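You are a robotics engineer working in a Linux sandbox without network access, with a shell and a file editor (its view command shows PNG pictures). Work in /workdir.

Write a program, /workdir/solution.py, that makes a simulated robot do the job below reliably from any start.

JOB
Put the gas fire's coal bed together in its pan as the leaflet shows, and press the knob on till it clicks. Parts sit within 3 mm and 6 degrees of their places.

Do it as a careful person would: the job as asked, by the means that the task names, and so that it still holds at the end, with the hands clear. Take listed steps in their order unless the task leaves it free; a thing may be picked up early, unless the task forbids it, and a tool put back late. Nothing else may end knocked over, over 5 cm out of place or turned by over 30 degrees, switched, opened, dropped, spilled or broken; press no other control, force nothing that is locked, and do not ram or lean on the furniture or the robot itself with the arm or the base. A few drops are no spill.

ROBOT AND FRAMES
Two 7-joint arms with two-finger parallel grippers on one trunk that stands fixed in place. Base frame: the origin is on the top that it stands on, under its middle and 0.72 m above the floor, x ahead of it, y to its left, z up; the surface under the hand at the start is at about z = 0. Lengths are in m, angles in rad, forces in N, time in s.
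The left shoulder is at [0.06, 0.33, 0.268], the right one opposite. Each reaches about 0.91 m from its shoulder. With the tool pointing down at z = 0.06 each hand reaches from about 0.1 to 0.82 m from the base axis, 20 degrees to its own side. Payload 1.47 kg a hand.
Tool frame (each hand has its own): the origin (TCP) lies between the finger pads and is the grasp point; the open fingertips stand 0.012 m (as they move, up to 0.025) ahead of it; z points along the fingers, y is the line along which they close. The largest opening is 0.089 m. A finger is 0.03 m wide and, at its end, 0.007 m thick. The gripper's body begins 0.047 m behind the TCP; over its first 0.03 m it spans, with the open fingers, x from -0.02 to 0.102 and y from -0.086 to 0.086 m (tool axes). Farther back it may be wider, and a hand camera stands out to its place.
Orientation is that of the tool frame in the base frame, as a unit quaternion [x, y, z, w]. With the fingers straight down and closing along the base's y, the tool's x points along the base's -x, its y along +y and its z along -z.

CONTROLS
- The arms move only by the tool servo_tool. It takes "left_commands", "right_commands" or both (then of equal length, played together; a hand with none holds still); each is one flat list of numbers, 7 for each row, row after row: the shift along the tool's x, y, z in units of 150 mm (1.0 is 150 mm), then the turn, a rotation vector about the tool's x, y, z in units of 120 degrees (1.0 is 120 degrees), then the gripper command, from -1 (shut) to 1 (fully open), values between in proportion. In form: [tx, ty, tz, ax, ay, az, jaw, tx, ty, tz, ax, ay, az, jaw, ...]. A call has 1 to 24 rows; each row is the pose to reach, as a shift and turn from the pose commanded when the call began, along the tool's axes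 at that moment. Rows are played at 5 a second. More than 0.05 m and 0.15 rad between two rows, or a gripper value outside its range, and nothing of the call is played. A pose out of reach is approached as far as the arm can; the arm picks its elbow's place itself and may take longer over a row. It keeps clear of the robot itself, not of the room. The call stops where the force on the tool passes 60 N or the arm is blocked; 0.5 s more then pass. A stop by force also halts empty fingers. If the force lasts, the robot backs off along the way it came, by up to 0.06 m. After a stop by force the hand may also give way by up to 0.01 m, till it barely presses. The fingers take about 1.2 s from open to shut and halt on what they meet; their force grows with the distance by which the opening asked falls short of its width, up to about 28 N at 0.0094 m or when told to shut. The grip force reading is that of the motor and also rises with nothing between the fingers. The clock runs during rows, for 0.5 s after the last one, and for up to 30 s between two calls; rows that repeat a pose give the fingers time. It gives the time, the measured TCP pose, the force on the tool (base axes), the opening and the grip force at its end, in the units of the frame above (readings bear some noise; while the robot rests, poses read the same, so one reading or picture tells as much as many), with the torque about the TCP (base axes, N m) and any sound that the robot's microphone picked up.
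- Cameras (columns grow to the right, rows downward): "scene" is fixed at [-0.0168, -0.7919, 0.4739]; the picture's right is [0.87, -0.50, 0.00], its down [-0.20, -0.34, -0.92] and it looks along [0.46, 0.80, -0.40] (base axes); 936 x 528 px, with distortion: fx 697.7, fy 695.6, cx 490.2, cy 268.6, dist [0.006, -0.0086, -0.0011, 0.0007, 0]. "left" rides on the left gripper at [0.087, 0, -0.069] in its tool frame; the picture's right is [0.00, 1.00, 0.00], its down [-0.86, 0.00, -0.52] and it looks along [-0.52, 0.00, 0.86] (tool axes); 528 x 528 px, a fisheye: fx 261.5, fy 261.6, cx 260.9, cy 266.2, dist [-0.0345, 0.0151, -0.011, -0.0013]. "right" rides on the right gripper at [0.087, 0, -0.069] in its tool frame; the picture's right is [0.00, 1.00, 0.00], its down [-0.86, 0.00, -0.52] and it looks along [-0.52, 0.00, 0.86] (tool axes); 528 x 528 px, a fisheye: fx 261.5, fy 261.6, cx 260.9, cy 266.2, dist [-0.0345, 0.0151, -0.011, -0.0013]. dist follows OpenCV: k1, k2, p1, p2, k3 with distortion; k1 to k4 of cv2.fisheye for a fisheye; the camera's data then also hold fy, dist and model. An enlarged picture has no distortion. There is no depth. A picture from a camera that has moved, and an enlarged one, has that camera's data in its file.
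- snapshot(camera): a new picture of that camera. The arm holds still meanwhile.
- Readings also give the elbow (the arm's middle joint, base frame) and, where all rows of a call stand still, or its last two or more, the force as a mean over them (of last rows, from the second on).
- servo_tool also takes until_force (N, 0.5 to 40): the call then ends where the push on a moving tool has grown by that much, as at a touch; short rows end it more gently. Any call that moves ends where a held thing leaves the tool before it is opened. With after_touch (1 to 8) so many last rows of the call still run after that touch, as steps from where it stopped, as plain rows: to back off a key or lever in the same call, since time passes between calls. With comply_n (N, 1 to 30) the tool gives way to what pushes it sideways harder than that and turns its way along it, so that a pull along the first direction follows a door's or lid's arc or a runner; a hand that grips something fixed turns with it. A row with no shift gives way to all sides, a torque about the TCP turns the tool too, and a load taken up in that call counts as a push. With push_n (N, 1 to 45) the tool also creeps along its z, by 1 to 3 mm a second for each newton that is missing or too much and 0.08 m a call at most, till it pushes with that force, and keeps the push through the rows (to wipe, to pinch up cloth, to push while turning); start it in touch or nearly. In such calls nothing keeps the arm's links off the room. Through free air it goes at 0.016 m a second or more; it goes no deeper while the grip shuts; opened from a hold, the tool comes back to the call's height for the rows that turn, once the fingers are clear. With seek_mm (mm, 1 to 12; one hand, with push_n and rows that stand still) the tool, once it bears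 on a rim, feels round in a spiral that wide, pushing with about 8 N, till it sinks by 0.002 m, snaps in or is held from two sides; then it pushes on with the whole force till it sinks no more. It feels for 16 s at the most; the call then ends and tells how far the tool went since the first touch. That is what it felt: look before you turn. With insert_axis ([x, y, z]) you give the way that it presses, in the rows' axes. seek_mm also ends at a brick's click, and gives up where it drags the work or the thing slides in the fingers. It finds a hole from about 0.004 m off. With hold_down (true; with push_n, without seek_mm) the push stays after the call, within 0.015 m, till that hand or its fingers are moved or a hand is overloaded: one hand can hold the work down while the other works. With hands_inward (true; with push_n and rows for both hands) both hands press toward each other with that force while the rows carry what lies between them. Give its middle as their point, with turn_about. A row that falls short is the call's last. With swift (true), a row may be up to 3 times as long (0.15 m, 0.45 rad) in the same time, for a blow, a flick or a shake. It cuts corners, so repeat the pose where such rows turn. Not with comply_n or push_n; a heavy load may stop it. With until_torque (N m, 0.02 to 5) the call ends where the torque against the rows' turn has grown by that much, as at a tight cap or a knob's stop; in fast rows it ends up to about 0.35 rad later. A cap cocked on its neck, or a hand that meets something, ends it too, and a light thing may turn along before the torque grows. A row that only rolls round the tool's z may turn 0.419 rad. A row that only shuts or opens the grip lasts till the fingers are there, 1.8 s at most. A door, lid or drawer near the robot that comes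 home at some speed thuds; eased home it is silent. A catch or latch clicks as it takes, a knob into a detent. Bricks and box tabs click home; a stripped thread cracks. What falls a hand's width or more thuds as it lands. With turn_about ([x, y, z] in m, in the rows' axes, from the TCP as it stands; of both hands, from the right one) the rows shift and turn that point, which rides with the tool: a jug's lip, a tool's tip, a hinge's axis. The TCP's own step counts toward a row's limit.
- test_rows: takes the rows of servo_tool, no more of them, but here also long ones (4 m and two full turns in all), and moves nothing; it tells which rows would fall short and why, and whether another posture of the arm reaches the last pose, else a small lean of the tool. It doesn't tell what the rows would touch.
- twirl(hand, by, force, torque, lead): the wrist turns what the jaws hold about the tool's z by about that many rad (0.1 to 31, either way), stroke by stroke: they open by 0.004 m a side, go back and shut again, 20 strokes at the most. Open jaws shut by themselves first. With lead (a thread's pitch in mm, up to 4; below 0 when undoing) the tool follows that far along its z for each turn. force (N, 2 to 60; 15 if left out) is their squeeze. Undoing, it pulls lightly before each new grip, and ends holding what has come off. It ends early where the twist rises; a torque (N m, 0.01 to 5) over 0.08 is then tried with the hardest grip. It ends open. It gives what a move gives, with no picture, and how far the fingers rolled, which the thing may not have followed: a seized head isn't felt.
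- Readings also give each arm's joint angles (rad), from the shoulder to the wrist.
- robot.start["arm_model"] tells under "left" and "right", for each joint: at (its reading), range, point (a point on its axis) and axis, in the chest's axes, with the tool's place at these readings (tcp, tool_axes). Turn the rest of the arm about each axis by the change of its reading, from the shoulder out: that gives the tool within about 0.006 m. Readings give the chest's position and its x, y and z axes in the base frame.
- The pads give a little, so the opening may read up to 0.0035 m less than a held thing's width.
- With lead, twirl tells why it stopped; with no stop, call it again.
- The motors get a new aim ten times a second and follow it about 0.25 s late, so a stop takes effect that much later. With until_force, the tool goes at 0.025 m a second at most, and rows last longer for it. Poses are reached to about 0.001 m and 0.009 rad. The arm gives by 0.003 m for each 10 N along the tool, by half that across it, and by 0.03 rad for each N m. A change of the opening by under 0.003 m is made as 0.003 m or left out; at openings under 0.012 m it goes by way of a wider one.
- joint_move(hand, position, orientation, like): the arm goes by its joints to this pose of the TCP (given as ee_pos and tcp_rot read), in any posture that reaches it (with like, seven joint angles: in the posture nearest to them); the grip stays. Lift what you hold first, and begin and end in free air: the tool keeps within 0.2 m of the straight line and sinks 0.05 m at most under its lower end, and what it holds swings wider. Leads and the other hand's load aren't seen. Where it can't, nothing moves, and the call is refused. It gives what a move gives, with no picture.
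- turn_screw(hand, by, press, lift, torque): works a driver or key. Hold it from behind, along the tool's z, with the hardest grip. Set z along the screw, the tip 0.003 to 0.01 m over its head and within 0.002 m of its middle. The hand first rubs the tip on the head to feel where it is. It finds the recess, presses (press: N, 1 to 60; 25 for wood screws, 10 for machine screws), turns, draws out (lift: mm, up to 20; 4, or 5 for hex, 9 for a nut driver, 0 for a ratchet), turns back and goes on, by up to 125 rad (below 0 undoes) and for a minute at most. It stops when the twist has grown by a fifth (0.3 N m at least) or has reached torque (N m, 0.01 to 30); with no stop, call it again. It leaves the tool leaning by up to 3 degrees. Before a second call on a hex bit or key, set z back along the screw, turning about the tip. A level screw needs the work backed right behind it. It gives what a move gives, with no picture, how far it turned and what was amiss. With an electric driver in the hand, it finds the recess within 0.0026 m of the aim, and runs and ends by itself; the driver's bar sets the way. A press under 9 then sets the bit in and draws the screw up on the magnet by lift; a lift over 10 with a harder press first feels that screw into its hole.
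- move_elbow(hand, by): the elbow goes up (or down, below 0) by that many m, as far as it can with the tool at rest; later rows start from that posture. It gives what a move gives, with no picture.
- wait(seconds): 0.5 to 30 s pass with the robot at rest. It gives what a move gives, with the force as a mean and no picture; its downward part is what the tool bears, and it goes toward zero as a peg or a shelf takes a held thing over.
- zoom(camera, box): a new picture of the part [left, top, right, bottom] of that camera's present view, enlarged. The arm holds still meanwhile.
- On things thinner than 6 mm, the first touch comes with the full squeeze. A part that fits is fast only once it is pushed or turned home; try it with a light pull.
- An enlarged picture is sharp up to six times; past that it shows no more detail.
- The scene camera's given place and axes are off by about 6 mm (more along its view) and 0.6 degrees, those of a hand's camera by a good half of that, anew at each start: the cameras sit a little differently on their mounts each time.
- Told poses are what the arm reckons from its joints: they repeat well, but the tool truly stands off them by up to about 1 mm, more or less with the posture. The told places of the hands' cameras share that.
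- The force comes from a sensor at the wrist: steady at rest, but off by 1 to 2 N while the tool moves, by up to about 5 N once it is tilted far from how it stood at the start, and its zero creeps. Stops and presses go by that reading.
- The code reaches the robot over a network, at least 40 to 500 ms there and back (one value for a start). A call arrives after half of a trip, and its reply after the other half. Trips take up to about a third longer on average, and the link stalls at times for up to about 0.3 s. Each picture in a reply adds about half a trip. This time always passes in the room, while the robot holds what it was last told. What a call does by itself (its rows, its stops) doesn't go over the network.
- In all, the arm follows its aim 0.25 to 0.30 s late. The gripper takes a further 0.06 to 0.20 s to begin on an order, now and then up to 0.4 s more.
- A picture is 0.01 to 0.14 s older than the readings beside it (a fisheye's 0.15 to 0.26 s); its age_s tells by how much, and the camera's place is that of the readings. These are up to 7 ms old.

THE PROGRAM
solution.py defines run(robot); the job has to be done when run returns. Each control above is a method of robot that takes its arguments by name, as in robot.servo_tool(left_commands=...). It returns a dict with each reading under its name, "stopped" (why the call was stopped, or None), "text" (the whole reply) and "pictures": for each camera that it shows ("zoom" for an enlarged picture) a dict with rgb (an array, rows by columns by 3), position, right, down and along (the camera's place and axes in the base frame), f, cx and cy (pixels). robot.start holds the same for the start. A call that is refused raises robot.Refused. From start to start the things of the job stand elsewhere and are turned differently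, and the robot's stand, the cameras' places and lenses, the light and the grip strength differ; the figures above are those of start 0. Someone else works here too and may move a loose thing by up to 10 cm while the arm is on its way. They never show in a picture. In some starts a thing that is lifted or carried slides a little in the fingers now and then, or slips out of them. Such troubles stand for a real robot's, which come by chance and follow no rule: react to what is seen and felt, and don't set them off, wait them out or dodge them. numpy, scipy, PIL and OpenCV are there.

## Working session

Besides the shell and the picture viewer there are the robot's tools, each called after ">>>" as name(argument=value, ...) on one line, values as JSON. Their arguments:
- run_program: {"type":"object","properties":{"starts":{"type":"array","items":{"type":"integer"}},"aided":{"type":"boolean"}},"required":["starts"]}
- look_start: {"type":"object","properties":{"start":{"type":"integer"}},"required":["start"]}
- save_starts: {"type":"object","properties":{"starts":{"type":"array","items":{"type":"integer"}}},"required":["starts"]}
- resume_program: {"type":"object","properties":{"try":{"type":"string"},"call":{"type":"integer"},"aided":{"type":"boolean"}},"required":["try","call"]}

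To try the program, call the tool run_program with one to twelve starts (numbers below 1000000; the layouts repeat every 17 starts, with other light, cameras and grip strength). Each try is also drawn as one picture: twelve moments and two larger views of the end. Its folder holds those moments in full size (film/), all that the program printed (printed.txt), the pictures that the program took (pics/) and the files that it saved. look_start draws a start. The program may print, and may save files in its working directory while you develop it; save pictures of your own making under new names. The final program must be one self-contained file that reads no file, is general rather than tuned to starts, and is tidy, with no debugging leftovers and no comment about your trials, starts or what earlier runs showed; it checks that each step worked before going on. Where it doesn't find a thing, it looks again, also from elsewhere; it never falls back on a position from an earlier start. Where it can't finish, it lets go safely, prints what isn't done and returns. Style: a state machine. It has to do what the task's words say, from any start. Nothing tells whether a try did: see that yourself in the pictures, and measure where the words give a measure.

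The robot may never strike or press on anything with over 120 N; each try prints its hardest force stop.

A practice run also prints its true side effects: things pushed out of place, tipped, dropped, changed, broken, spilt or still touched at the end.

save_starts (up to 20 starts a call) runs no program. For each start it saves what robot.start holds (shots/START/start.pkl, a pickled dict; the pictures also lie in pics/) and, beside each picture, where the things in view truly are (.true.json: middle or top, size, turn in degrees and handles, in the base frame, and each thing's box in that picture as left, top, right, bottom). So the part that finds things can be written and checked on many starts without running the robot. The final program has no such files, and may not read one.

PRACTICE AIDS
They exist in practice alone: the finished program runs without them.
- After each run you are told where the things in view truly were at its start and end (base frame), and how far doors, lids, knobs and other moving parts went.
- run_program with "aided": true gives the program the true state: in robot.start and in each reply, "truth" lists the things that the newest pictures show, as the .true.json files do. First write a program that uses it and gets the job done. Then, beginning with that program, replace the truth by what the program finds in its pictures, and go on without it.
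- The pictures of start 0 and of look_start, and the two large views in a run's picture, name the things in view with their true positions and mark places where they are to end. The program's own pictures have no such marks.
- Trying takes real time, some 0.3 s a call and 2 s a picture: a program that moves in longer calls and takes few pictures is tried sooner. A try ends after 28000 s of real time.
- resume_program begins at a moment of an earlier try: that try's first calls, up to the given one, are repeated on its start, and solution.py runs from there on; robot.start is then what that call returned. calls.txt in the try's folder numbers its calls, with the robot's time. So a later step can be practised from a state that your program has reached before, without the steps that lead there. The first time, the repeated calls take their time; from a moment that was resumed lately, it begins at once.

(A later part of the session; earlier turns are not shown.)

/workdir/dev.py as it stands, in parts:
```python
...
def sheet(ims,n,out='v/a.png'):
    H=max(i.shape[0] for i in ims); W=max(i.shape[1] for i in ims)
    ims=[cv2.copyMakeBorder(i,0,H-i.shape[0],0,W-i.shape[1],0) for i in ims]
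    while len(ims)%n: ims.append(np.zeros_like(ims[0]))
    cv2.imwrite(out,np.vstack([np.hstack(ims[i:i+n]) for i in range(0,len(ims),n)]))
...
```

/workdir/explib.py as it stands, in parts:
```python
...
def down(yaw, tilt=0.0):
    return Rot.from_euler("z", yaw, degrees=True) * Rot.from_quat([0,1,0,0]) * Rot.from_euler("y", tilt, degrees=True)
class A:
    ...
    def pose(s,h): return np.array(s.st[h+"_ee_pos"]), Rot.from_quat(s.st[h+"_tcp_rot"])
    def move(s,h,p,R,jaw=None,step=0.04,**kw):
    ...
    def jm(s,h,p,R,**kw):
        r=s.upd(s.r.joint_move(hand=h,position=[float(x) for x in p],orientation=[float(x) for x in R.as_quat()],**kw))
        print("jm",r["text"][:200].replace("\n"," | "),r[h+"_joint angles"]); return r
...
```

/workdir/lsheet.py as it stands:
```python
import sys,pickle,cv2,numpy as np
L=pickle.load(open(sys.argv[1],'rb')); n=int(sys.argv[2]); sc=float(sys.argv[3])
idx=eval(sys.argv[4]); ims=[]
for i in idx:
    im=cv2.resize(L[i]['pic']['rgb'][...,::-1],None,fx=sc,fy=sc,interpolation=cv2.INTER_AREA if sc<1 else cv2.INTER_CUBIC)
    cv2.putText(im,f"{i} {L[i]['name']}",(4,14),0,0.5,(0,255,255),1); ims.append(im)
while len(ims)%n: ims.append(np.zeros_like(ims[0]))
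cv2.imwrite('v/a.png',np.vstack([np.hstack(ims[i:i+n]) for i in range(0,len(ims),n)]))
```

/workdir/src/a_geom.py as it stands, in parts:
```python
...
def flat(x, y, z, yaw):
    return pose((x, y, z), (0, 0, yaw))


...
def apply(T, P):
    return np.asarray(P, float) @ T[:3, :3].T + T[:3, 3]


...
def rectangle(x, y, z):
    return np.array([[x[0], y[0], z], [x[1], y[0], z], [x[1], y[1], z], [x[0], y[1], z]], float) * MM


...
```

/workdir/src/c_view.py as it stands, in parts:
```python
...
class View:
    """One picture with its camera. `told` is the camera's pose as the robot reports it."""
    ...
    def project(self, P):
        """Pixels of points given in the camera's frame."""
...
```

View /workdir/v/a.png

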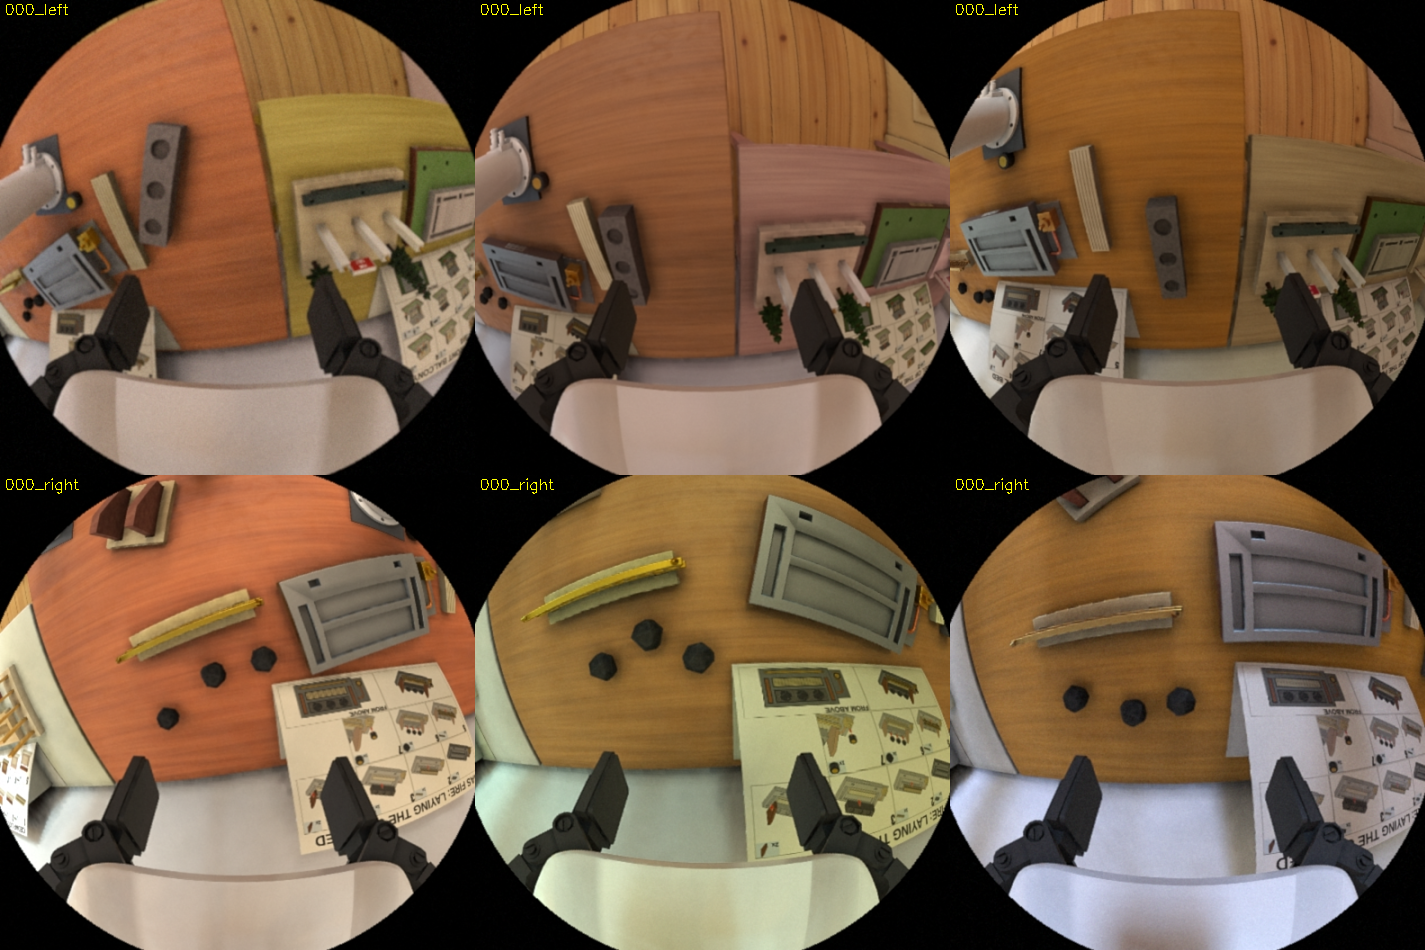

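```bash
cd /workdir && cp explib.py solution.py && cat >> solution.py <<'E'
def rows_to(p0,R0,poses):
    rows=[]
    for p,R in poses: rows+=list(R0.inv().apply(np.array(p)-p0)/0.15)+list((R0.inv()*R).as_rotvec()/np.radians(120))+[0.3]
    return [float(x) for x in rows]
def run(robot):
    a=A(robot); h="left"; S=np.array([0.06,0.33,0]); az=61
    u=np.array([np.cos(np.radians(az)),np.sin(np.radians(az)),0]); t=np.cross([0,0,1],u)
    a.move("right",[0.3,-0.45,0.35],down(0))
    for dpsi in (180,90,-90,25):
        a.jm(h,S+0.3*u+[0,0,0.3],down(az+dpsi),like=[-1.06,-0.9,0,2.6,0,1.4,0])
        print(a.st["left_joint angles"],a.st["left_elbow"])
        p0,R0=a.pose(h)
        for tilt in (0,15,25,35):
            R=Rot.from_rotvec(t*np.radians(tilt))*down(az+dpsi)
            rs=np.arange(0.26,0.06,-0.01)
            poses=[(S+0.3*u+[0,0,0.2],R),(S+0.3*u+[0,0,0.1],R)]+[(S+r*u+[0,0,0.02],R) for r in rs]
            try: print(dpsi,tilt,robot.test_rows(left_commands=rows_to(p0,R0,poses))["text"])
            except robot.Refused as e: print("refused",e)
            poses=[(S+0.09*u+[0,0,z],R) for z in (0.1,0.06,0.02)]
            poses=[(S+0.3*u+[0,0,0.1],R)]+poses
            print("   v",robot.test_rows(left_commands=rows_to(p0,R0,poses))["text"])
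E
```

```text
(no output)
```

>>> run_program(starts=[12])

```text
start 12: the program ran to its end; ended at 19 s after 37 calls; force stops 0; side effects: none; picture: runs/010_start12/film.png
truly, at the start (base frame, m): burner pan middle [0.335, 0.28, 0.02], turned -99.0 degrees; burner plaque middle [0.248, 0.502, 0.004], turned 6.0 degrees; coal support middle [0.266, 0.573, 0.016], turned 1.0 degrees; moulded coal middle [0.473, 0.027, 0.012], turned -79.0 degrees; moulded coal middle [0.437, -0.044, 0.012], turned 9.0 degrees; moulded coal middle [0.482, -0.123, 0.012], turned 32.0 degrees; side cheek middle [0.122, -0.158, 0.049], turned -83.0 degrees; side cheek middle [0.129, -0.217, 0.049], turned -83.0 degrees; brass fret middle [0.358, -0.111, 0.035], turned -81.0 degrees; valve knob middle [0.103, 0.409, 0.002], turned 158.0 degrees; verandah post middle [0.292, 0.857, 0.07], turned -86.0 degrees; fret stand middle [0.358, -0.111, 0.002], turned -81.0 degrees; gas fire leaflet middle [0.571, 0.293, 0.123], turned -86.0 degrees; fretwork beam middle [0.221, 0.922, 0.021], turned -86.0 degrees; verandah post middle [0.286, 0.927, 0.07], turned -86.0 degrees; short pine tree middle [0.367, 0.847, 0.066], turned -86.0 degrees
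truly, at the end (base frame, m): burner pan middle [0.335, 0.28, 0.02], turned -99.0 degrees; burner plaque middle [0.248, 0.502, 0.004], turned 6.0 degrees; coal support middle [0.266, 0.573, 0.016], turned 1.0 degrees; moulded coal middle [0.473, 0.027, 0.012], turned -79.0 degrees; moulded coal middle [0.437, -0.044, 0.012], turned 9.0 degrees; moulded coal middle [0.482, -0.123, 0.012], turned 32.0 degrees; side cheek middle [0.122, -0.158, 0.049], turned -83.0 degrees; side cheek middle [0.129, -0.217, 0.049], turned -83.0 degrees; brass fret middle [0.358, -0.111, 0.035], turned -81.0 degrees; valve knob middle [0.103, 0.409, 0.002], turned 158.0 degrees; cedar slat middle [0.326, -0.615, 0.067], turned -86.0 degrees; cedar slat middle [0.371, -0.611, 0.067], turned -86.0 degrees; cedar slat middle [0.416, -0.608, 0.067], turned -86.0 degrees; cedar slat middle [0.461, -0.605, 0.067], turned -86.0 degrees; verandah post middle [0.292, 0.857, 0.07], turned -86.0 degrees; short pine tree middle [0.367, 0.847, 0.066], turned -86.0 degrees
would meet the robot's body; short by 0.036 m and 0.0 rad; no clear posture reaches the last pose from here)
-90 35 left hand would fall short: row 17, 18, 19, 20, 21, 22 (row 17: the arm would meet the robot's body; short by 0.01 m and 0.0 rad; no clear posture reaches the last pose from here)
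   v left hand would fall short: row 2, 3, 4 (row 2: the arm would meet the robot's body; short by 0.032 m and 0.0 rad; no clear posture reaches the last pose from here)
jm time: 17.9 | left_ee_pos: [0.2056, 0.5928, 0.2998] | left_tcp_rot: [-0.681, 0.732, 0.001, 0.0] | left_wrist_force: [0.1, 0.2, -0.3] | left_ft_torque: [-0.02, 0.0, 0.0] | left_grip_width: 0.0888 | left_finger_forc [0.597, -1.412, -0.771, 2.272, -0.874, 2.026, -1.679]
[0.597, -1.412, -0.771, 2.272, -0.874, 2.026, -1.679] [-0.1539, 0.5191, 0.352]
25 0 left hand would fall short: row 12, 13, 14, 15, 16, 17, 18, 19, 20, 21, 22 (row 12: joint 4 at its end (1 is at the shoulder); short by 0.008 m and 0.0 rad; no clear posture reaches the last pose from here)
   v left hand would fall short: row 2, 3, 4 (row 2: the arm would meet the robot's body; short by 0.074 m and 0.0 rad; no clear posture reaches the last pose from here)
25 15 left hand would fall short: row 16, 17, 18, 19, 20, 21, 22 (row 16: the arm would meet the robot's body; short by 0.012 m and 0.0 rad; no clear posture reaches the last pose from here)
   v left hand would fall short: row 2, 3, 4 (row 2: the arm would meet the robot's body; short by 0.046 m and 0.0 rad; no clear posture reaches the last pose from here; it does with the tool turned by [-0.349, 0.384, -0.052] rad about the base axes)
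25 25 left hand would fall short: row 18, 19, 20, 21, 22 (row 18: the arm would meet the robot's body; short by 0.013 m and 0.0 rad; no clear posture reaches the last pose from here)
   v left hand would fall short: row 2, 3, 4 (row 2: the arm would meet the robot's body; short by 0.028 m and 0.0 rad; no clear posture reaches the last pose from here; it does with the tool turned by [-0.349, 0.384, -0.07] rad about the base axes)
25 35 left hand would fall short: row 19, 20, 21, 22 (row 19: the arm would meet the robot's body; short by 0.005 m and 0.0 rad; no clear posture reaches the last pose from here)
   v left hand would fall short: row 2, 3, 4 (row 2: the arm would meet the robot's body; short by 0.008 m and 0.0 rad; no clear posture reaches the last pose from here; it does with the tool turned by [-0.244, 0.035, 0.07] rad about the base axes)
```

```bash
cd /workdir && cat runs/010_start12/printed.txt | sed 's/left hand would fall short://; s/jm time.*forc/jm/' | cut -c1-330
```

```text
move right [ 0.3  -0.45  0.35] err mm [0.9 0.9 1.1] deg [0. 0. 0.] None [ 0.79 -1.07 -0.63  2.24 -0.57  1.84 -2.85] [-0.1, 0.1, -0.1] 0.0888 0.0 []
jme: [-0.1, 0.4, 0.0] | left_ft_torque: [-0.07, -0.01, 0.0] | left_grip_width: 0.0888 | left_finger_for [-0.806, -0.635, -0.19, 2.386, -0.119, 1.382, 0.124]
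[-0.806, -0.635, -0.19, 2.386, -0.119, 1.382, 0.124] [-0.039, 0.2409, 0.5341]
180 0  row 12, 13, 14, 15, 16, 17, 18, 19, 20, 21, 22 (row 12: joint 4 at its end (1 is at the shoulder); short by 0.01 m and 0.0 rad; no clear posture reaches the last pose from here)
   v  row 2, 3, 4 (row 2: joint 2, 4 at its end (1 is at the shoulder); short by 0.049 m and 0.0 rad; no clear posture reaches the last pose from here; it does with the tool turned by [-0.506, -0.14, 0.0] rad about the base axes)
180 15  row 18, 19, 20, 21, 22 (row 18: the arm would meet the robot's body; short by 0.005 m and 0.0 rad; no clear posture reaches the last pose from here; it does with the tool turned by [-0.157, 0.489, -0.105] rad about the base axes)
   v  row 2, 3, 4 (row 2: the arm would meet the robot's body; short by 0.012 m and 0.0 rad; no clear posture reaches the last pose from here; it does with the tool turned by [-0.244, -0.07, 0.052] rad about the base axes)
180 25  row 21, 22 (row 21: the arm would meet the robot's body; short by 0.006 m and 0.0 rad; no clear posture reaches the last pose from here; it does with the tool turned by [-0.157, 0.471, -0.157] rad about the base axes)
   v every row is in reach
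180 35  row 22 (row 22: the arm would meet the robot's body; short by 0.008 m and 0.0 rad; no clear posture reaches the last pose from here; it does with the tool turned by [0.209, 0.367, -0.297] rad about the base axes)
   v every row is in reach
jm [-0.068, -0.871, -0.674, 2.351, -0.497, 1.541, -1.035]
[-0.068, -0.871, -0.674, 2.351, -0.497, 1.541, -1.035] [-0.1391, 0.3488, 0.488]
90 0  row 11, 12, 13, 14, 15, 16, 17, 18, 19, 20, 21, 22 (row 11: the arm would meet the robot's body; short by 0.01 m and 0.0 rad; no clear posture reaches the last pose from here)
   v  row 2, 3, 4 (row 2: the arm would meet the robot's body; short by 0.067 m and 0.0 rad; no clear posture reaches the last pose from here)
90 15  row 16, 17, 18, 19, 20, 21, 22 (row 16: the arm would meet the robot's body; short by 0.008 m and 0.0 rad; no clear posture reaches the last pose from here)
   v  row 2, 3, 4 (row 2: the arm would meet the robot's body; short by 0.046 m and 0.0 rad; no clear posture reaches the last pose from here)
90 25  row 17, 18, 19, 20, 21, 22 (row 17: the arm would meet the robot's body; short by 0.01 m and 0.0 rad; no clear posture reaches the last pose from here)
   v  row 2, 3, 4 (row 2: the arm would meet the robot's body; short by 0.036 m and 0.0 rad; no clear posture reaches the last pose from here)
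90 35  row 17, 18, 19, 20, 21, 22 (row 17: the arm would meet the robot's body; short by 0.005 m and 0.0 rad; no clear posture reaches the last pose from here)
   v  row 2, 3, 4 (row 2: the arm would meet the robot's body; short by 0.032 m and 0.0 rad; no clear posture reaches the last pose from here)
jm [-2.042, -0.855, 0.663, 2.351, 0.485, 1.534, 1.049]
[-2.042, -0.855, 0.663, 2.351, 0.485, 1.534, 1.049] [0.177, 0.1721, 0.4921]
-90 0  row 11, 12, 13, 14, 15, 16, 17, 18, 19, 20, 21, 22 (row 11: the arm would meet the robot's body; short by 0.01 m and 0.0 rad; no clear posture reaches the last pose from here)
   v  row 2, 3, 4 (row 2: the arm would meet the robot's body; short by 0.067 m and 0.0 rad; no clear posture reaches the last pose from here)
-90 15  row 16, 17, 18, 19, 20, 21, 22 (row 16: the arm would meet the robot's body; short by 0.008 m and 0.0 rad; no clear posture reaches the last pose from here)
   v  row 2, 3, 4 (row 2: the arm would meet the robot's body; short by 0.058 m and 0.0 rad; no clear posture reaches the last pose from here)
-90 25  row 17, 18, 19, 20, 21, 22 (row 17: the arm would meet the robot's body; short by 0.01 m and 0.0 rad; no clear posture reaches the last pose from here)
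   v  row 2, 3, 4 (row 2: the arm would meet the robot's body; short by 0.036 m and 0.0 rad; no clear posture reaches the last pose from here)
-90 35  row 17, 18, 19, 20, 21, 22 (row 17: the arm would meet the robot's body; short by 0.01 m and 0.0 rad; no clear posture reaches the last pose from here)
   v  row 2, 3, 4 (row 2: the arm would meet the robot's body; short by 0.032 m and 0.0 rad; no clear posture reaches the last pose from here)
jm [0.597, -1.412, -0.771, 2.272, -0.874, 2.026, -1.679]
[0.597, -1.412, -0.771, 2.272, -0.874, 2.026, -1.679] [-0.1539, 0.5191, 0.352]
25 0  row 12, 13, 14, 15, 16, 17, 18, 19, 20, 21, 22 (row 12: joint 4 at its end (1 is at the shoulder); short by 0.008 m and 0.0 rad; no clear posture reaches the last pose from here)
   v  row 2, 3, 4 (row 2: the arm would meet the robot's body; short by 0.074 m and 0.0 rad; no clear posture reaches the last pose from here)
25 15  row 16, 17, 18, 19, 20, 21, 22 (row 16: the arm would meet the robot's body; short by 0.012 m and 0.0 rad; no clear posture reaches the last pose from here)
   v  row 2, 3, 4 (row 2: the arm would meet the robot's body; short by 0.046 m and 0.0 rad; no clear posture reaches the last pose from here; it does with the tool turned by [-0.349, 0.384, -0.052] rad about the base axes)
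25 25  row 18, 19, 20, 21, 22 (row 18: the arm would meet the robot's body; short by 0.013 m and 0.0 rad; no clear posture reaches the last pose from here)
   v  row 2, 3, 4 (row 2: the arm would meet the robot's body; short by 0.028 m and 0.0 rad; no clear posture reaches the last pose from here; it does with the tool turned by [-0.349, 0.384, -0.07] rad about the base axes)
25 35  row 19, 20, 21, 22 (row 19: the arm would meet the robot's body; short by 0.005 m and 0.0 rad; no clear posture reaches the last pose from here)
   v  row 2, 3, 4 (row 2: the arm would meet the robot's body; short by 0.008 m and 0.0 rad; no clear posture reaches the last pose from here; it does with the tool turned by [-0.244, 0.035, 0.07] rad about the base axes)
```

```bash
cd /workdir && cat cal1.py cal3.py cal4.py cal5.py; python -c "
import pickle
for r in ('005_start7','007_start7'):
    L=pickle.load(open('runs/%s/log.pkl'%r,'rb'))
    print(r,[(i,l['name']) for i,l in enumerate(L)])
"
```

```text
exec(open('dev.py').read())
L=pickle.load(open('runs/005_start7/log.pkl','rb'))
V=[View(l['pic'],l['hand'],tool_of(l['st'],l['hand'])) for l in L]
pan=Shape().solid(box((-145,145),(-85,85),(0,30)))
plq=Shape().solid(box((-100,100),(-19,19),(0,26)))
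sup=Shape().solid(box((-100,100),(-25,25),(0,50)))
T0=[flat(0.355,0.042,0,np.radians(-96))@pose((0.03,0,0)),flat(0.344,0.278,0,np.radians(-6)),flat(0.371,0.398,0,np.radians(-4))]
def cam(v,x): return v.told@pose(x[0:3],x[3:6])
def obj(k,x): return shifted(T0[k]@flat(x[7+3*k],x[8+3*k],0,x[9+3*k]),[0,0,x[6]])
S=[]
for i,l in enumerate(L):
    k={'burner pan':0,'burner plaque':1,'coal support':2}.get(l['name'])
    if k is not None: S.append(Sighting(V[i],[pan,plq,sup][k],lambda x,v=V[i],k=k:inv(cam(v,x))@obj(k,x)))
f=Fit(S,[.003]*3+[.005]*3+[.005]+[.003,.003,.02]*3,(8,8,5,3,1.5,1.5))
print(f.x*1000,f.score,f.count,f.spread_left*1000)
for k in range(3): print(obj(k,f.x)[:3,3],np.degrees(yaw_of(obj(k,f.x))))
print(inv(V[0].tool)@V[0].told, inv(V[5].tool)@V[5].told)
sheet([overlay(S[i],f.x) for i in (0,1,2,4,8,12,16,18,22)],3)
pickle.dump((f.x,[obj(k,f.x) for k in range(3)]),open('cal1.pkl','wb'))
exec(open('dev.py').read())
L=pickle.load(open('runs/005_start7/log.pkl','rb'))
V=[View(l['pic'],l['hand'],tool_of(l['st'],l['hand'])) for l in L]
x1,O=pickle.load(open('cal1.pkl','rb'))
m0=pose(x1[:3],x1[3:6])@pose([0.0003,-0.0027,0],[-0.0065,0,0])
H=float(sys.argv[1])
def feat(name,shape,c,half,idx,rel):
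    c=np.array(c)*MM; half=np.array(half)*MM
    def D(x):
        return pose(c+x[:3])@np.diag([1+x[3]/half[0],1+x[4]/half[1],1+x[5]/half[2],1])@pose(-c)
    S=[Sighting(V[i],shape,lambda x,i=i:rel[i]@D(x)) for i in idx]
    f=Fit(S,[.003]*6,(3,2,1.5,1.5)); print(name,'centre',(c+f.x[:3])*1000,'half',(half+f.x[3:])*1000,round(f.score,2),f.spread_left*1000)
    return S,f
pan=Shape().solid(box((-144.7,144.7),(-84.7,84.7),(0,H-.3)))
R=[((-102,102),(15.5,69.5)),((-102,102),(-38.5,3.5)),((113,131),(-38,70)),((-131,-113),(-38,70)),((80,100),(-73.5,-59.5)),((-100,-80),(-73.5,-59.5))]
for r in R: pan.mark(rectangle(*r,H),0.5)
plq=Shape().solid(box((-99.7,99.7),(-18.7,18.7),(0,25.7)))
sup=Shape().solid(box((-99.6,99.6),(-24.6,24.6),(0,49.6)))
groups=[(0,range(1,4)),(0,range(6,9)),(0,range(11,14)),(0,range(16,19)),(1,(21,22)),(1,(24,25)),(1,(27,28)),(2,(30,31)),(2,(33,34)),(2,(36,37))]
def cam(v,x,g): return shifted(v.told@m0@pose(x[0:3],x[3:6]),x[16+4*g:19+4*g])@pose((0,0,0),np.array([0,-.517,.856])*x[19+4*g])
def obj(k,x): return shifted(O[k]@flat(x[7+3*k],x[8+3*k],0,x[9+3*k]),[0,0,x[6]])
S=[Sighting(V[i],[pan,plq,sup][k],lambda x,v=V[i],k=k,g=g:inv(cam(v,x,g))@obj(k,x)) for g,(k,I) in enumerate(groups) for i in I]
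f=Fit(S,[.003]*3+[.005]*3+[.005]+[.003,.003,.02]*3+[.0006,.0006,.0006,.002]*10,(5,3,2,1.5,1.5))
M=m0@pose(f.x[:3],f.x[3:6]); print('mount',M[:3,3]*1000,rotvec_of(M)*1000,f.score); print(f.x[16:].reshape(-1,4)*1000)
for k in range(3): print(obj(k,f.x)[:3,3]*1000,np.degrees(yaw_of(obj(k,f.x))))
rel={i:inv(cam(V[i],f.x,g))@obj(k,f.x) for g,(k,I) in enumerate(groups) for i in list(I)+([I[-1]+1] if k==0 else [])}
pickle.dump((rel,M),open('rel.pkl','wb'))
I=[i for k,J in groups if k==0 for i in J]
feat('body',Shape().solid(box((-145,145),(-85,85),(0,H))),(0,0,H/2),(145,85,H/2),I,rel)
for r in R: feat('rim',Shape().mark(rectangle(*r,H)),(np.mean(r[0]),np.mean(r[1]),H),(np.ptp(r[0])/2,np.ptp(r[1])/2,10),I,rel)
feat('plq',Shape().solid(box((-100,100),(-19,19),(0,26))),(0,0,13),(100,19,13),[21,22,24,25,27,28],rel)
feat('sup',Shape().solid(box((-100,100),(-25,25),(0,50))),(0,0,25),(100,25,25),[30,31,33,34,36,37],rel)

for x in (-64,0,64): feat('hole',Shape().mark(ring(15.3,50,x)),(x,0,50),(15.3,15.3,10),[30,31,33,34,36,37],rel)
J=[4,9,14,19,2,7,12,17]
feat('tray',Shape().mark(rectangle((-205,-140),(-75,60),4)),(-175,-7.5,4),(30,67.5,10),J,rel)
S,f=feat('valve',Shape().solid(box((-194,-162),(-66,-26),(4,32))),(-178,-46,18),(16,20,14),J,rel)
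feat('boss',Shape().mark(ring(11,42,-178,-46)),(-178,-46,42),(11,11,10),J,rel)
feat('spindle',Shape().mark(ring(3,58,-178,-46,12)),(-178,-46,58),(3,3,10),J,rel)
sheet([overlay(s,f.x,0.7) for s in S[:4]],4)
exec(open('dev.py').read())
L1=pickle.load(open('runs/006_start1/log.pkl','rb')); L7=pickle.load(open('runs/006_start7/log.pkl','rb'))
ims=[]
v=View(L1[5]['pic'])
T=flat(0.387,-0.089,-0.008+0.008,np.radians(-100))
sh=Shape().solid(box((-110,110),(-25,25),(-8,14)))
s=Sighting(v,sh,lambda x:inv(v.told@pose((0,0,x[2]),(x[0],x[1],x[3])))@T@flat(0,0,0,x[4]))
f=Fit([s],[.01,.01,.006,.003,.006],(15,15,10,6,3,1.5)); print(f.x*1000,f.score)
rel=s.relative(f.x)
ims.append(rectify(v,rel,(-130,130),(-10,80),0.17,lambda X,Y:np.stack([X,0*X-5,Y],-1)))
v=View(L7[4]['pic'])
T=flat(0.182,-0.426,0.008,np.radians(-101))
sh=Shape().solid(box((-55,55),(-65,65),(-8,14)))
for x in (-30,30): sh.solid(np.array([[x+d,y,z] for d in (-7,7) for y,z in ((-52,0),(52,0),(52,100),(20,100),(-52,50))])*MM)
s=Sighting(v,sh,lambda x:inv(v.told@pose((0,0,x[2]),(x[0],x[1],x[3])))@T@flat(0,0,0,x[4]))
f=Fit([s],[.01,.01,.006,.003,.006],(15,15,10,6,3,1.5)); print(f.x*1000,f.score)
a=rectify(v,s.relative(f.x),(-60,60),(0,105),0.2,lambda X,Y:np.stack([0*X+37,X,Y],-1))
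b=overlay(s,f.x)[:525]
ims.append(np.hstack([a,b]))
sheet(ims,1)
exec(open('dev.py').read())
L=pickle.load(open('runs/005_start7/log.pkl','rb'))
V=[View(l['pic'],l['hand'],tool_of(l['st'],l['hand'])) for l in L]
def feat(name,shape,c,half,idx,rel,scr=lambda i:()):
    c=np.array(c)*MM; half=np.array(half)*MM
    def D(x):
        return pose(c+x[:3])@np.diag([1+x[3]/half[0],1+x[4]/half[1],1+x[5]/half[2],1])@pose(-c)
    S=[Sighting(V[i],shape,lambda x,i=i:rel[i]@D(x),scr(i)) for i in idx]
    f=Fit(S,[.003]*6,(3,2,1.5,1.5)); print(name,'centre',(c+f.x[:3])*1000,'half',(half+f.x[3:])*1000,round(f.score,2),f.spread_left*1000)
    return S,f
def rackof(hf,knee):
    sh=Shape().solid(box((-54.7,54.7),(-64.7,64.7),(0,21.7)))
    for x in (-30,30): sh.solid(np.array([[x+d,y,z+8] for d in (-6.8,6.8) for y,z in ((-51.7,0),(51.7,0),(51.7,99.7),(knee,99.7),(-51.7,hf))])*MM)
    return sh
fr=Shape().solid(box((-109.7,109.7),(-24.7,24.7),(0,21.7))).solid(box((-124.8,124.8),(-4.8,4.8),(58,67.8))).solid(box((-124.8,124.8),(-4.8,4.8),(24,31.8)))
O=[flat(0.182,-0.426,0,np.radians(-101)),flat(0.357,-0.278,0,np.radians(-96))]
groups=[(0,[57]),(0,[59]),(0,[61]),(0,[63]),(1,(45,46,47)),(1,(49,50,51)),(1,(53,54,55))]
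def cam(v,x,g): return shifted(v.told@pose(x[0:3],x[3:6]),x[13+4*g:16+4*g])@pose((0,0,0),np.array([0,-.517,.856])*x[16+4*g])
def obj(k,x): return shifted(O[k]@flat(x[7+3*k],x[8+3*k],0,x[9+3*k]),[0,0,x[6]])
def run(rack,start=None,re=(10,10,6,4,3,2,1.5,1.5)):
    S=[Sighting(V[i],[rack,fr][k],lambda x,v=V[i],k=k,g=g:inv(cam(v,x,g))@obj(k,x)) for g,(k,I) in enumerate(groups) for i in I]
    return S,Fit(S,[.003]*3+[.005]*3+[.001]+[.001,.001,.01]*2+[.0006,.0006,.0006,.002]*7,re,start)
S,f=run(rackof(47,20))
print(f.x[:13]*1000,f.score); print(f.x[13:].reshape(-1,4)*1000)
for hf in (44,45,46,47,48,49,50):
    print(hf,[round(run(rackof(hf,k),f.x,(1.5,))[1].score,3) for k in (19,20,21,22)])
rel={i:inv(cam(V[i],f.x,g))@obj(k,f.x) for g,(k,I) in enumerate(groups) for i in I}
I=[45,46,47,49,50,51,53,54,55]
feat('top',Shape().solid(box((-125,125),(-5,5),(58,68))),(0,0,63),(125,5,5),I,rel)
feat('bot',Shape().solid(box((-125,125),(-5,5),(24,32))),(0,0,28),(125,5,4),I,rel,lambda i:[(Shape().solid(box((-125,125),(-5,5),(58,68))),rel[i])])
sheet([overlay(S[i],f.x) for i in (0,1,2,4,5,7)],3)
pickle.dump(f.x[:6],open('mountR.pkl','wb'))
rl,M=pickle.load(open('rel.pkl','rb'))
rel={i:inv(V[i].told@M)@flat(0.169,0.119,0,0) for i in (39,41,43)}
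feat('disc',Shape().mark(ring(10.5,22)),(0,0,22),(10.5,10.5,10),rel,rel)
feat('knob',Shape().solid(np.vstack([ring(16.5,0),ring(16,20)]),crease=2),(0,0,10),(16.25,16.25,10),rel,rel)
005_start7 [(0, 'burner pan full'), (1, 'burner pan'), (2, 'burner pan'), (3, 'burner pan'), (4, 'burner pan'), (5, 'burner pan full'), (6, 'burner pan'), (7, 'burner pan'), (8, 'burner pan'), (9, 'burner pan'), (10, 'burner pan full'), (11, 'burner pan'), (12, 'burner pan'), (13, 'burner pan'), (14, 'burner pan'), (15, 'burner pan full'), (16, 'burner pan'), (17, 'burner pan'), (18, 'burner pan'), (19, 'burner pan'), (20, 'burner plaque full'), (21, 'burner plaque'), (22, 'burner plaque'), (23, 'burner plaque full'), (24, 'burner plaque'), (25, 'burner plaque'), (26, 'burner plaque full'), (27, 'burner plaque'), (28, 'burner plaque'), (29, 'coal support full'), (30, 'coal support'), (31, 'coal support'), (32, 'coal support full'), (33, 'coal support'), (34, 'coal support'), (35, 'coal support full'), (36, 'coal support'), (37, 'coal support'), (38, 'valve knob full'), (39, 'valve knob'), (40, 'valve knob full'), (41, 'valve knob'), (42, 'valve knob full'), (43, 'valve knob'), (44, 'brass fret full'), (45, 'brass fret'), (46, 'brass fret'), (47, 'brass fret'), (48, 'brass fret full'), (49, 'brass fret'), (50, 'brass fret'), (51, 'brass fret'), (52, 'brass fret full'), (53, 'brass fret'), (54, 'brass fret'), (55, 'brass fret'), (56, 'side cheek full'), (57, 'side cheek'), (58, 'side cheek full'), (59, 'side cheek'), (60, 'side cheek full'), (61, 'side cheek'), (62, 'side cheek full'), (63, 'side cheek'), (64, 'moulded coal full'), (65, 'moulded coal'), (66, 'moulded coal full'), (67, 'moulded coal'), (68, 'moulded coal full'), (69, 'moulded coal')]
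007_start7 [(0, 'full'), (1, 'coal0'), (2, 'coal1'), (3, 'coal2'), (4, 'full'), (5, 'coal0'), (6, 'coal1'), (7, 'coal2'), (8, 'full'), (9, 'coal0'), (10, 'coal1'), (11, 'coal2'), (12, 'full'), (13, 'coal0'), (14, 'coal1'), (15, 'coal2'), (16, 'full'), (17, 'coal0'), (18, 'coal1'), (19, 'coal2'), (20, 'full'), (21, 'coal0'), (22, 'coal1'), (23, 'coal2'), (24, 'full'), (25, 'coal0'), (26, 'coal1'), (27, 'coal2'), (28, 'full'), (29, 'coal0'), (30, 'coal1'), (31, 'coal2'), (32, 'full'), (33, 'coal0'), (34, 'coal1'), (35, 'coal2'), (36, 'full'), (37, 'coal0'), (38, 'coal1'), (39, 'coal2'), (40, 'full'), (41, 'coal0'), (42, 'coal1'), (43, 'coal2'), (44, 'full'), (45, 'coal0'), (46, 'coal1'), (47, 'coal2'), (48, 'full'), (49, 'coal0'), (50, 'coal1'), (51, 'coal2'), (52, 'full'), (53, 'coal0'), (54, 'coal1'), (55, 'coal2'), (56, 'jaw'), (57, 'jaw'), (58, 'jaw'), (59, 'jaw'), (60, 'jaw'), (61, 'grip'), (62, 'grip'), (63, 'grip'), (64, 'grip'), (65, 'grip'), (66, 'grip')]
```

```bash
cd /workdir && ls runs/008_start7/pics | head -12; cat runs/008_start7/pics/$(ls runs/008_start7/pics | grep json | sed -n 5p); head -20 runs/008_start7/calls.txt; df -h /workdir | tail -1; du -sh runs; python lsheet.py runs/005_start7/log.pkl 4 0.9 "[38,39,43,45,50,57,61,65]"
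```

```text
000_left.json
000_left.png
000_right.json
000_right.png
000_scene.json
000_scene.png
004_right.json
004_right.png
005_zoom.json
005_zoom.png
007_zoom.json
007_zoom.png
{"position": [0.2968, -0.5058, 0.3584], "right": [-0.9414, 0.3374, -0.001], "down": [0.2883, 0.8058, 0.5173], "along": [0.1754, 0.4867, -0.8558], "f": 246.6, "cx": 528.7, "cy": -1.1, "age_s": 0.247}1 2.6 s servo_tool
2 3.5 s servo_tool
3 4.8 s wait
4 5.0 s snapshot
5 5.2 s zoom
6 5.4 s zoom
7 6.9 s servo_tool
8 8.2 s wait
9 8.3 s snapshot
10 8.6 s zoom
11 8.8 s zoom
12 12.1 s servo_tool
13 13.0 s servo_tool
14 14.3 s wait
15 14.4 s snapshot
16 14.7 s zoom
17 14.9 s zoom
18 16.5 s servo_tool
19 17.8 s wait
20 17.9 s snapshot
/dev/vda        252G  1.8G   80G   3% /
297M	runs
```

View /workdir/v/a.png

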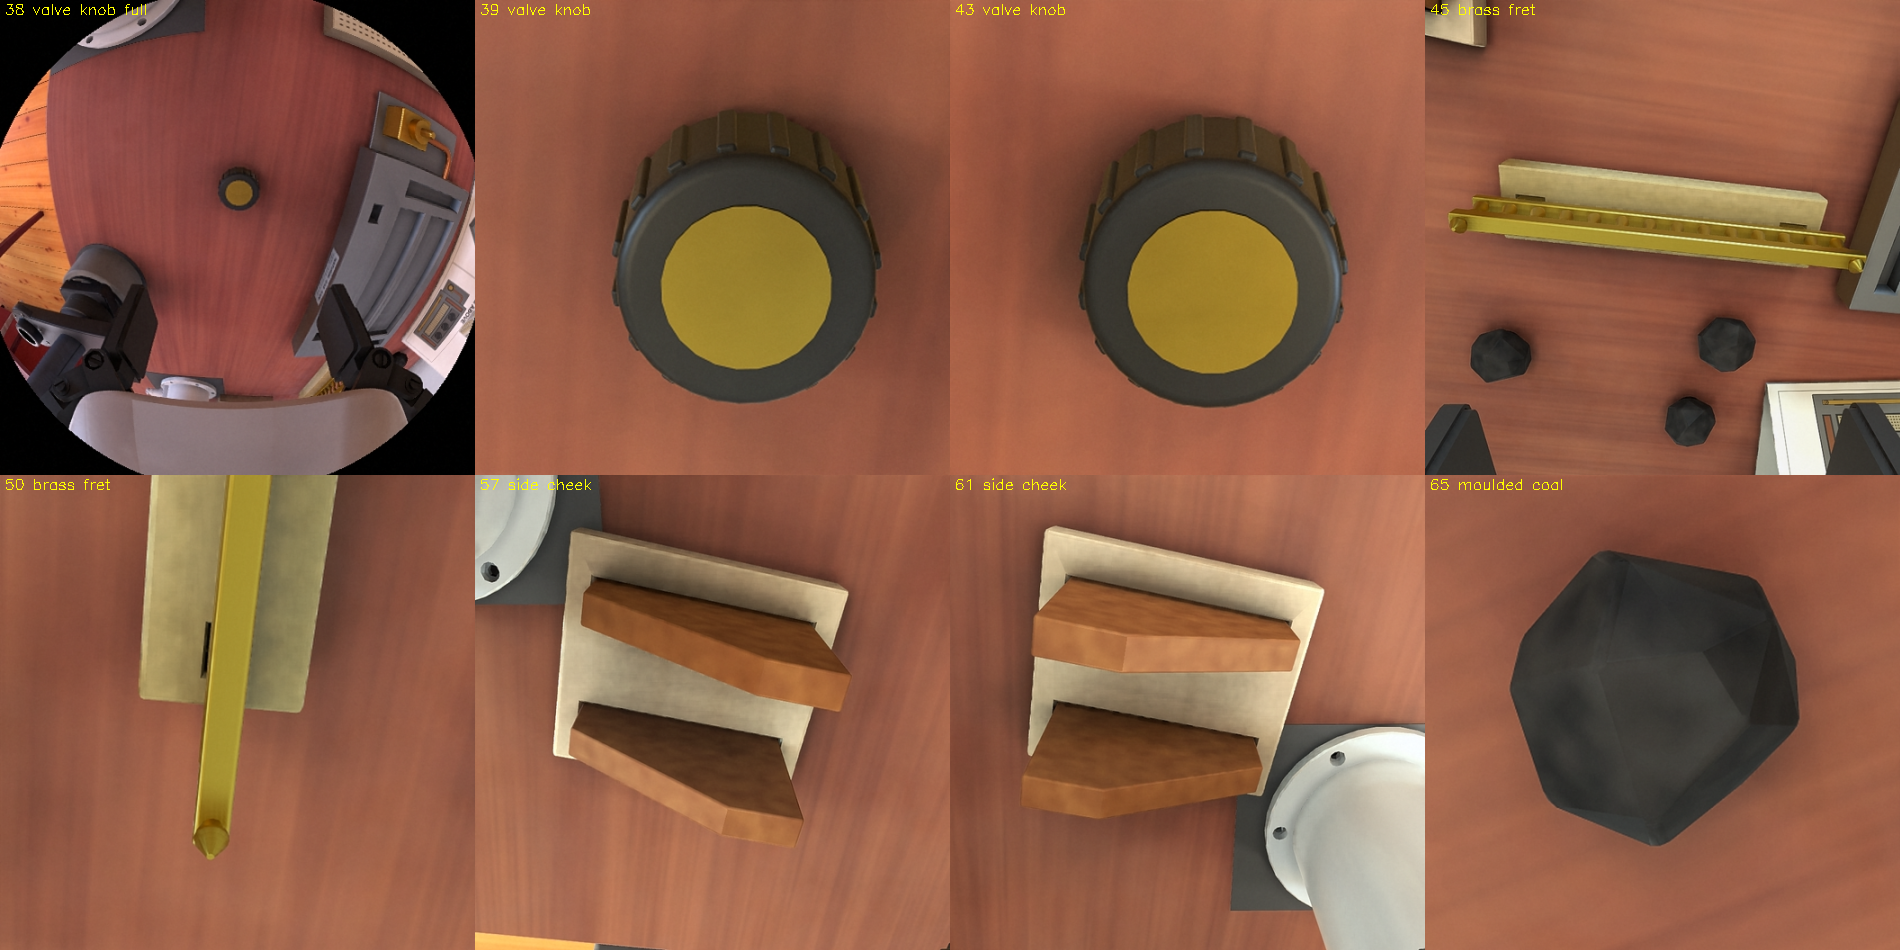

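```bash
cd /workdir && cat > leaf1.py <<'E'
exec(open('dev.py').read())
A=pickle.load(open('layouts.pkl','rb'))
def board(yb,zb,yt,zt,w=210): return np.array([[-w,yb,zb],[w,yb,zb],[w,yt,zt],[-w,yt,zt]])*MM
ims=[]
for s,c in ((0,'left'),(7,'left'),(3,'left'),(2,'scene'),(7,'scene'),(4,'scene')):
    st=pickle.load(open(f'shots/{s}/start.pkl','rb')); t=[t for t in A[s] if 'gas fire' in t['name']][0]
    T=flat(t['centre'][0],t['centre'][1],t['foot_top_z'][0],np.radians(t['yaw']))
    v=View(st['pictures'][c]); im=cv2.resize(v.rgb[...,::-1],None,fx=1.4,fy=1.4)
    def dr(P,col):
        Q=np.vstack([np.linspace(a,b,20) for a,b in zip(P,np.roll(P,-1,0))])
        for u in v.project(apply(inv(v.told)@T,Q)): cv2.circle(im,tuple(int(k*1.4) for k in u),1,col,-1)
    dr(board(-96.5,2,55,265),(0,0,255)); dr(rectangle((-210,210),(-96.5,96.5),0),(255,0,0))
    if c=='scene':
        u=v.project(apply(inv(v.told)@T,[0,0,.1]))[0]*1.4; x0=int(np.clip(u-370,0,im.shape[1]-740)); im=im[:,x0:x0+740]
    ims.append(im)
sheet(ims,3)
E
python leaf1.py
```

```text
(no output)
```

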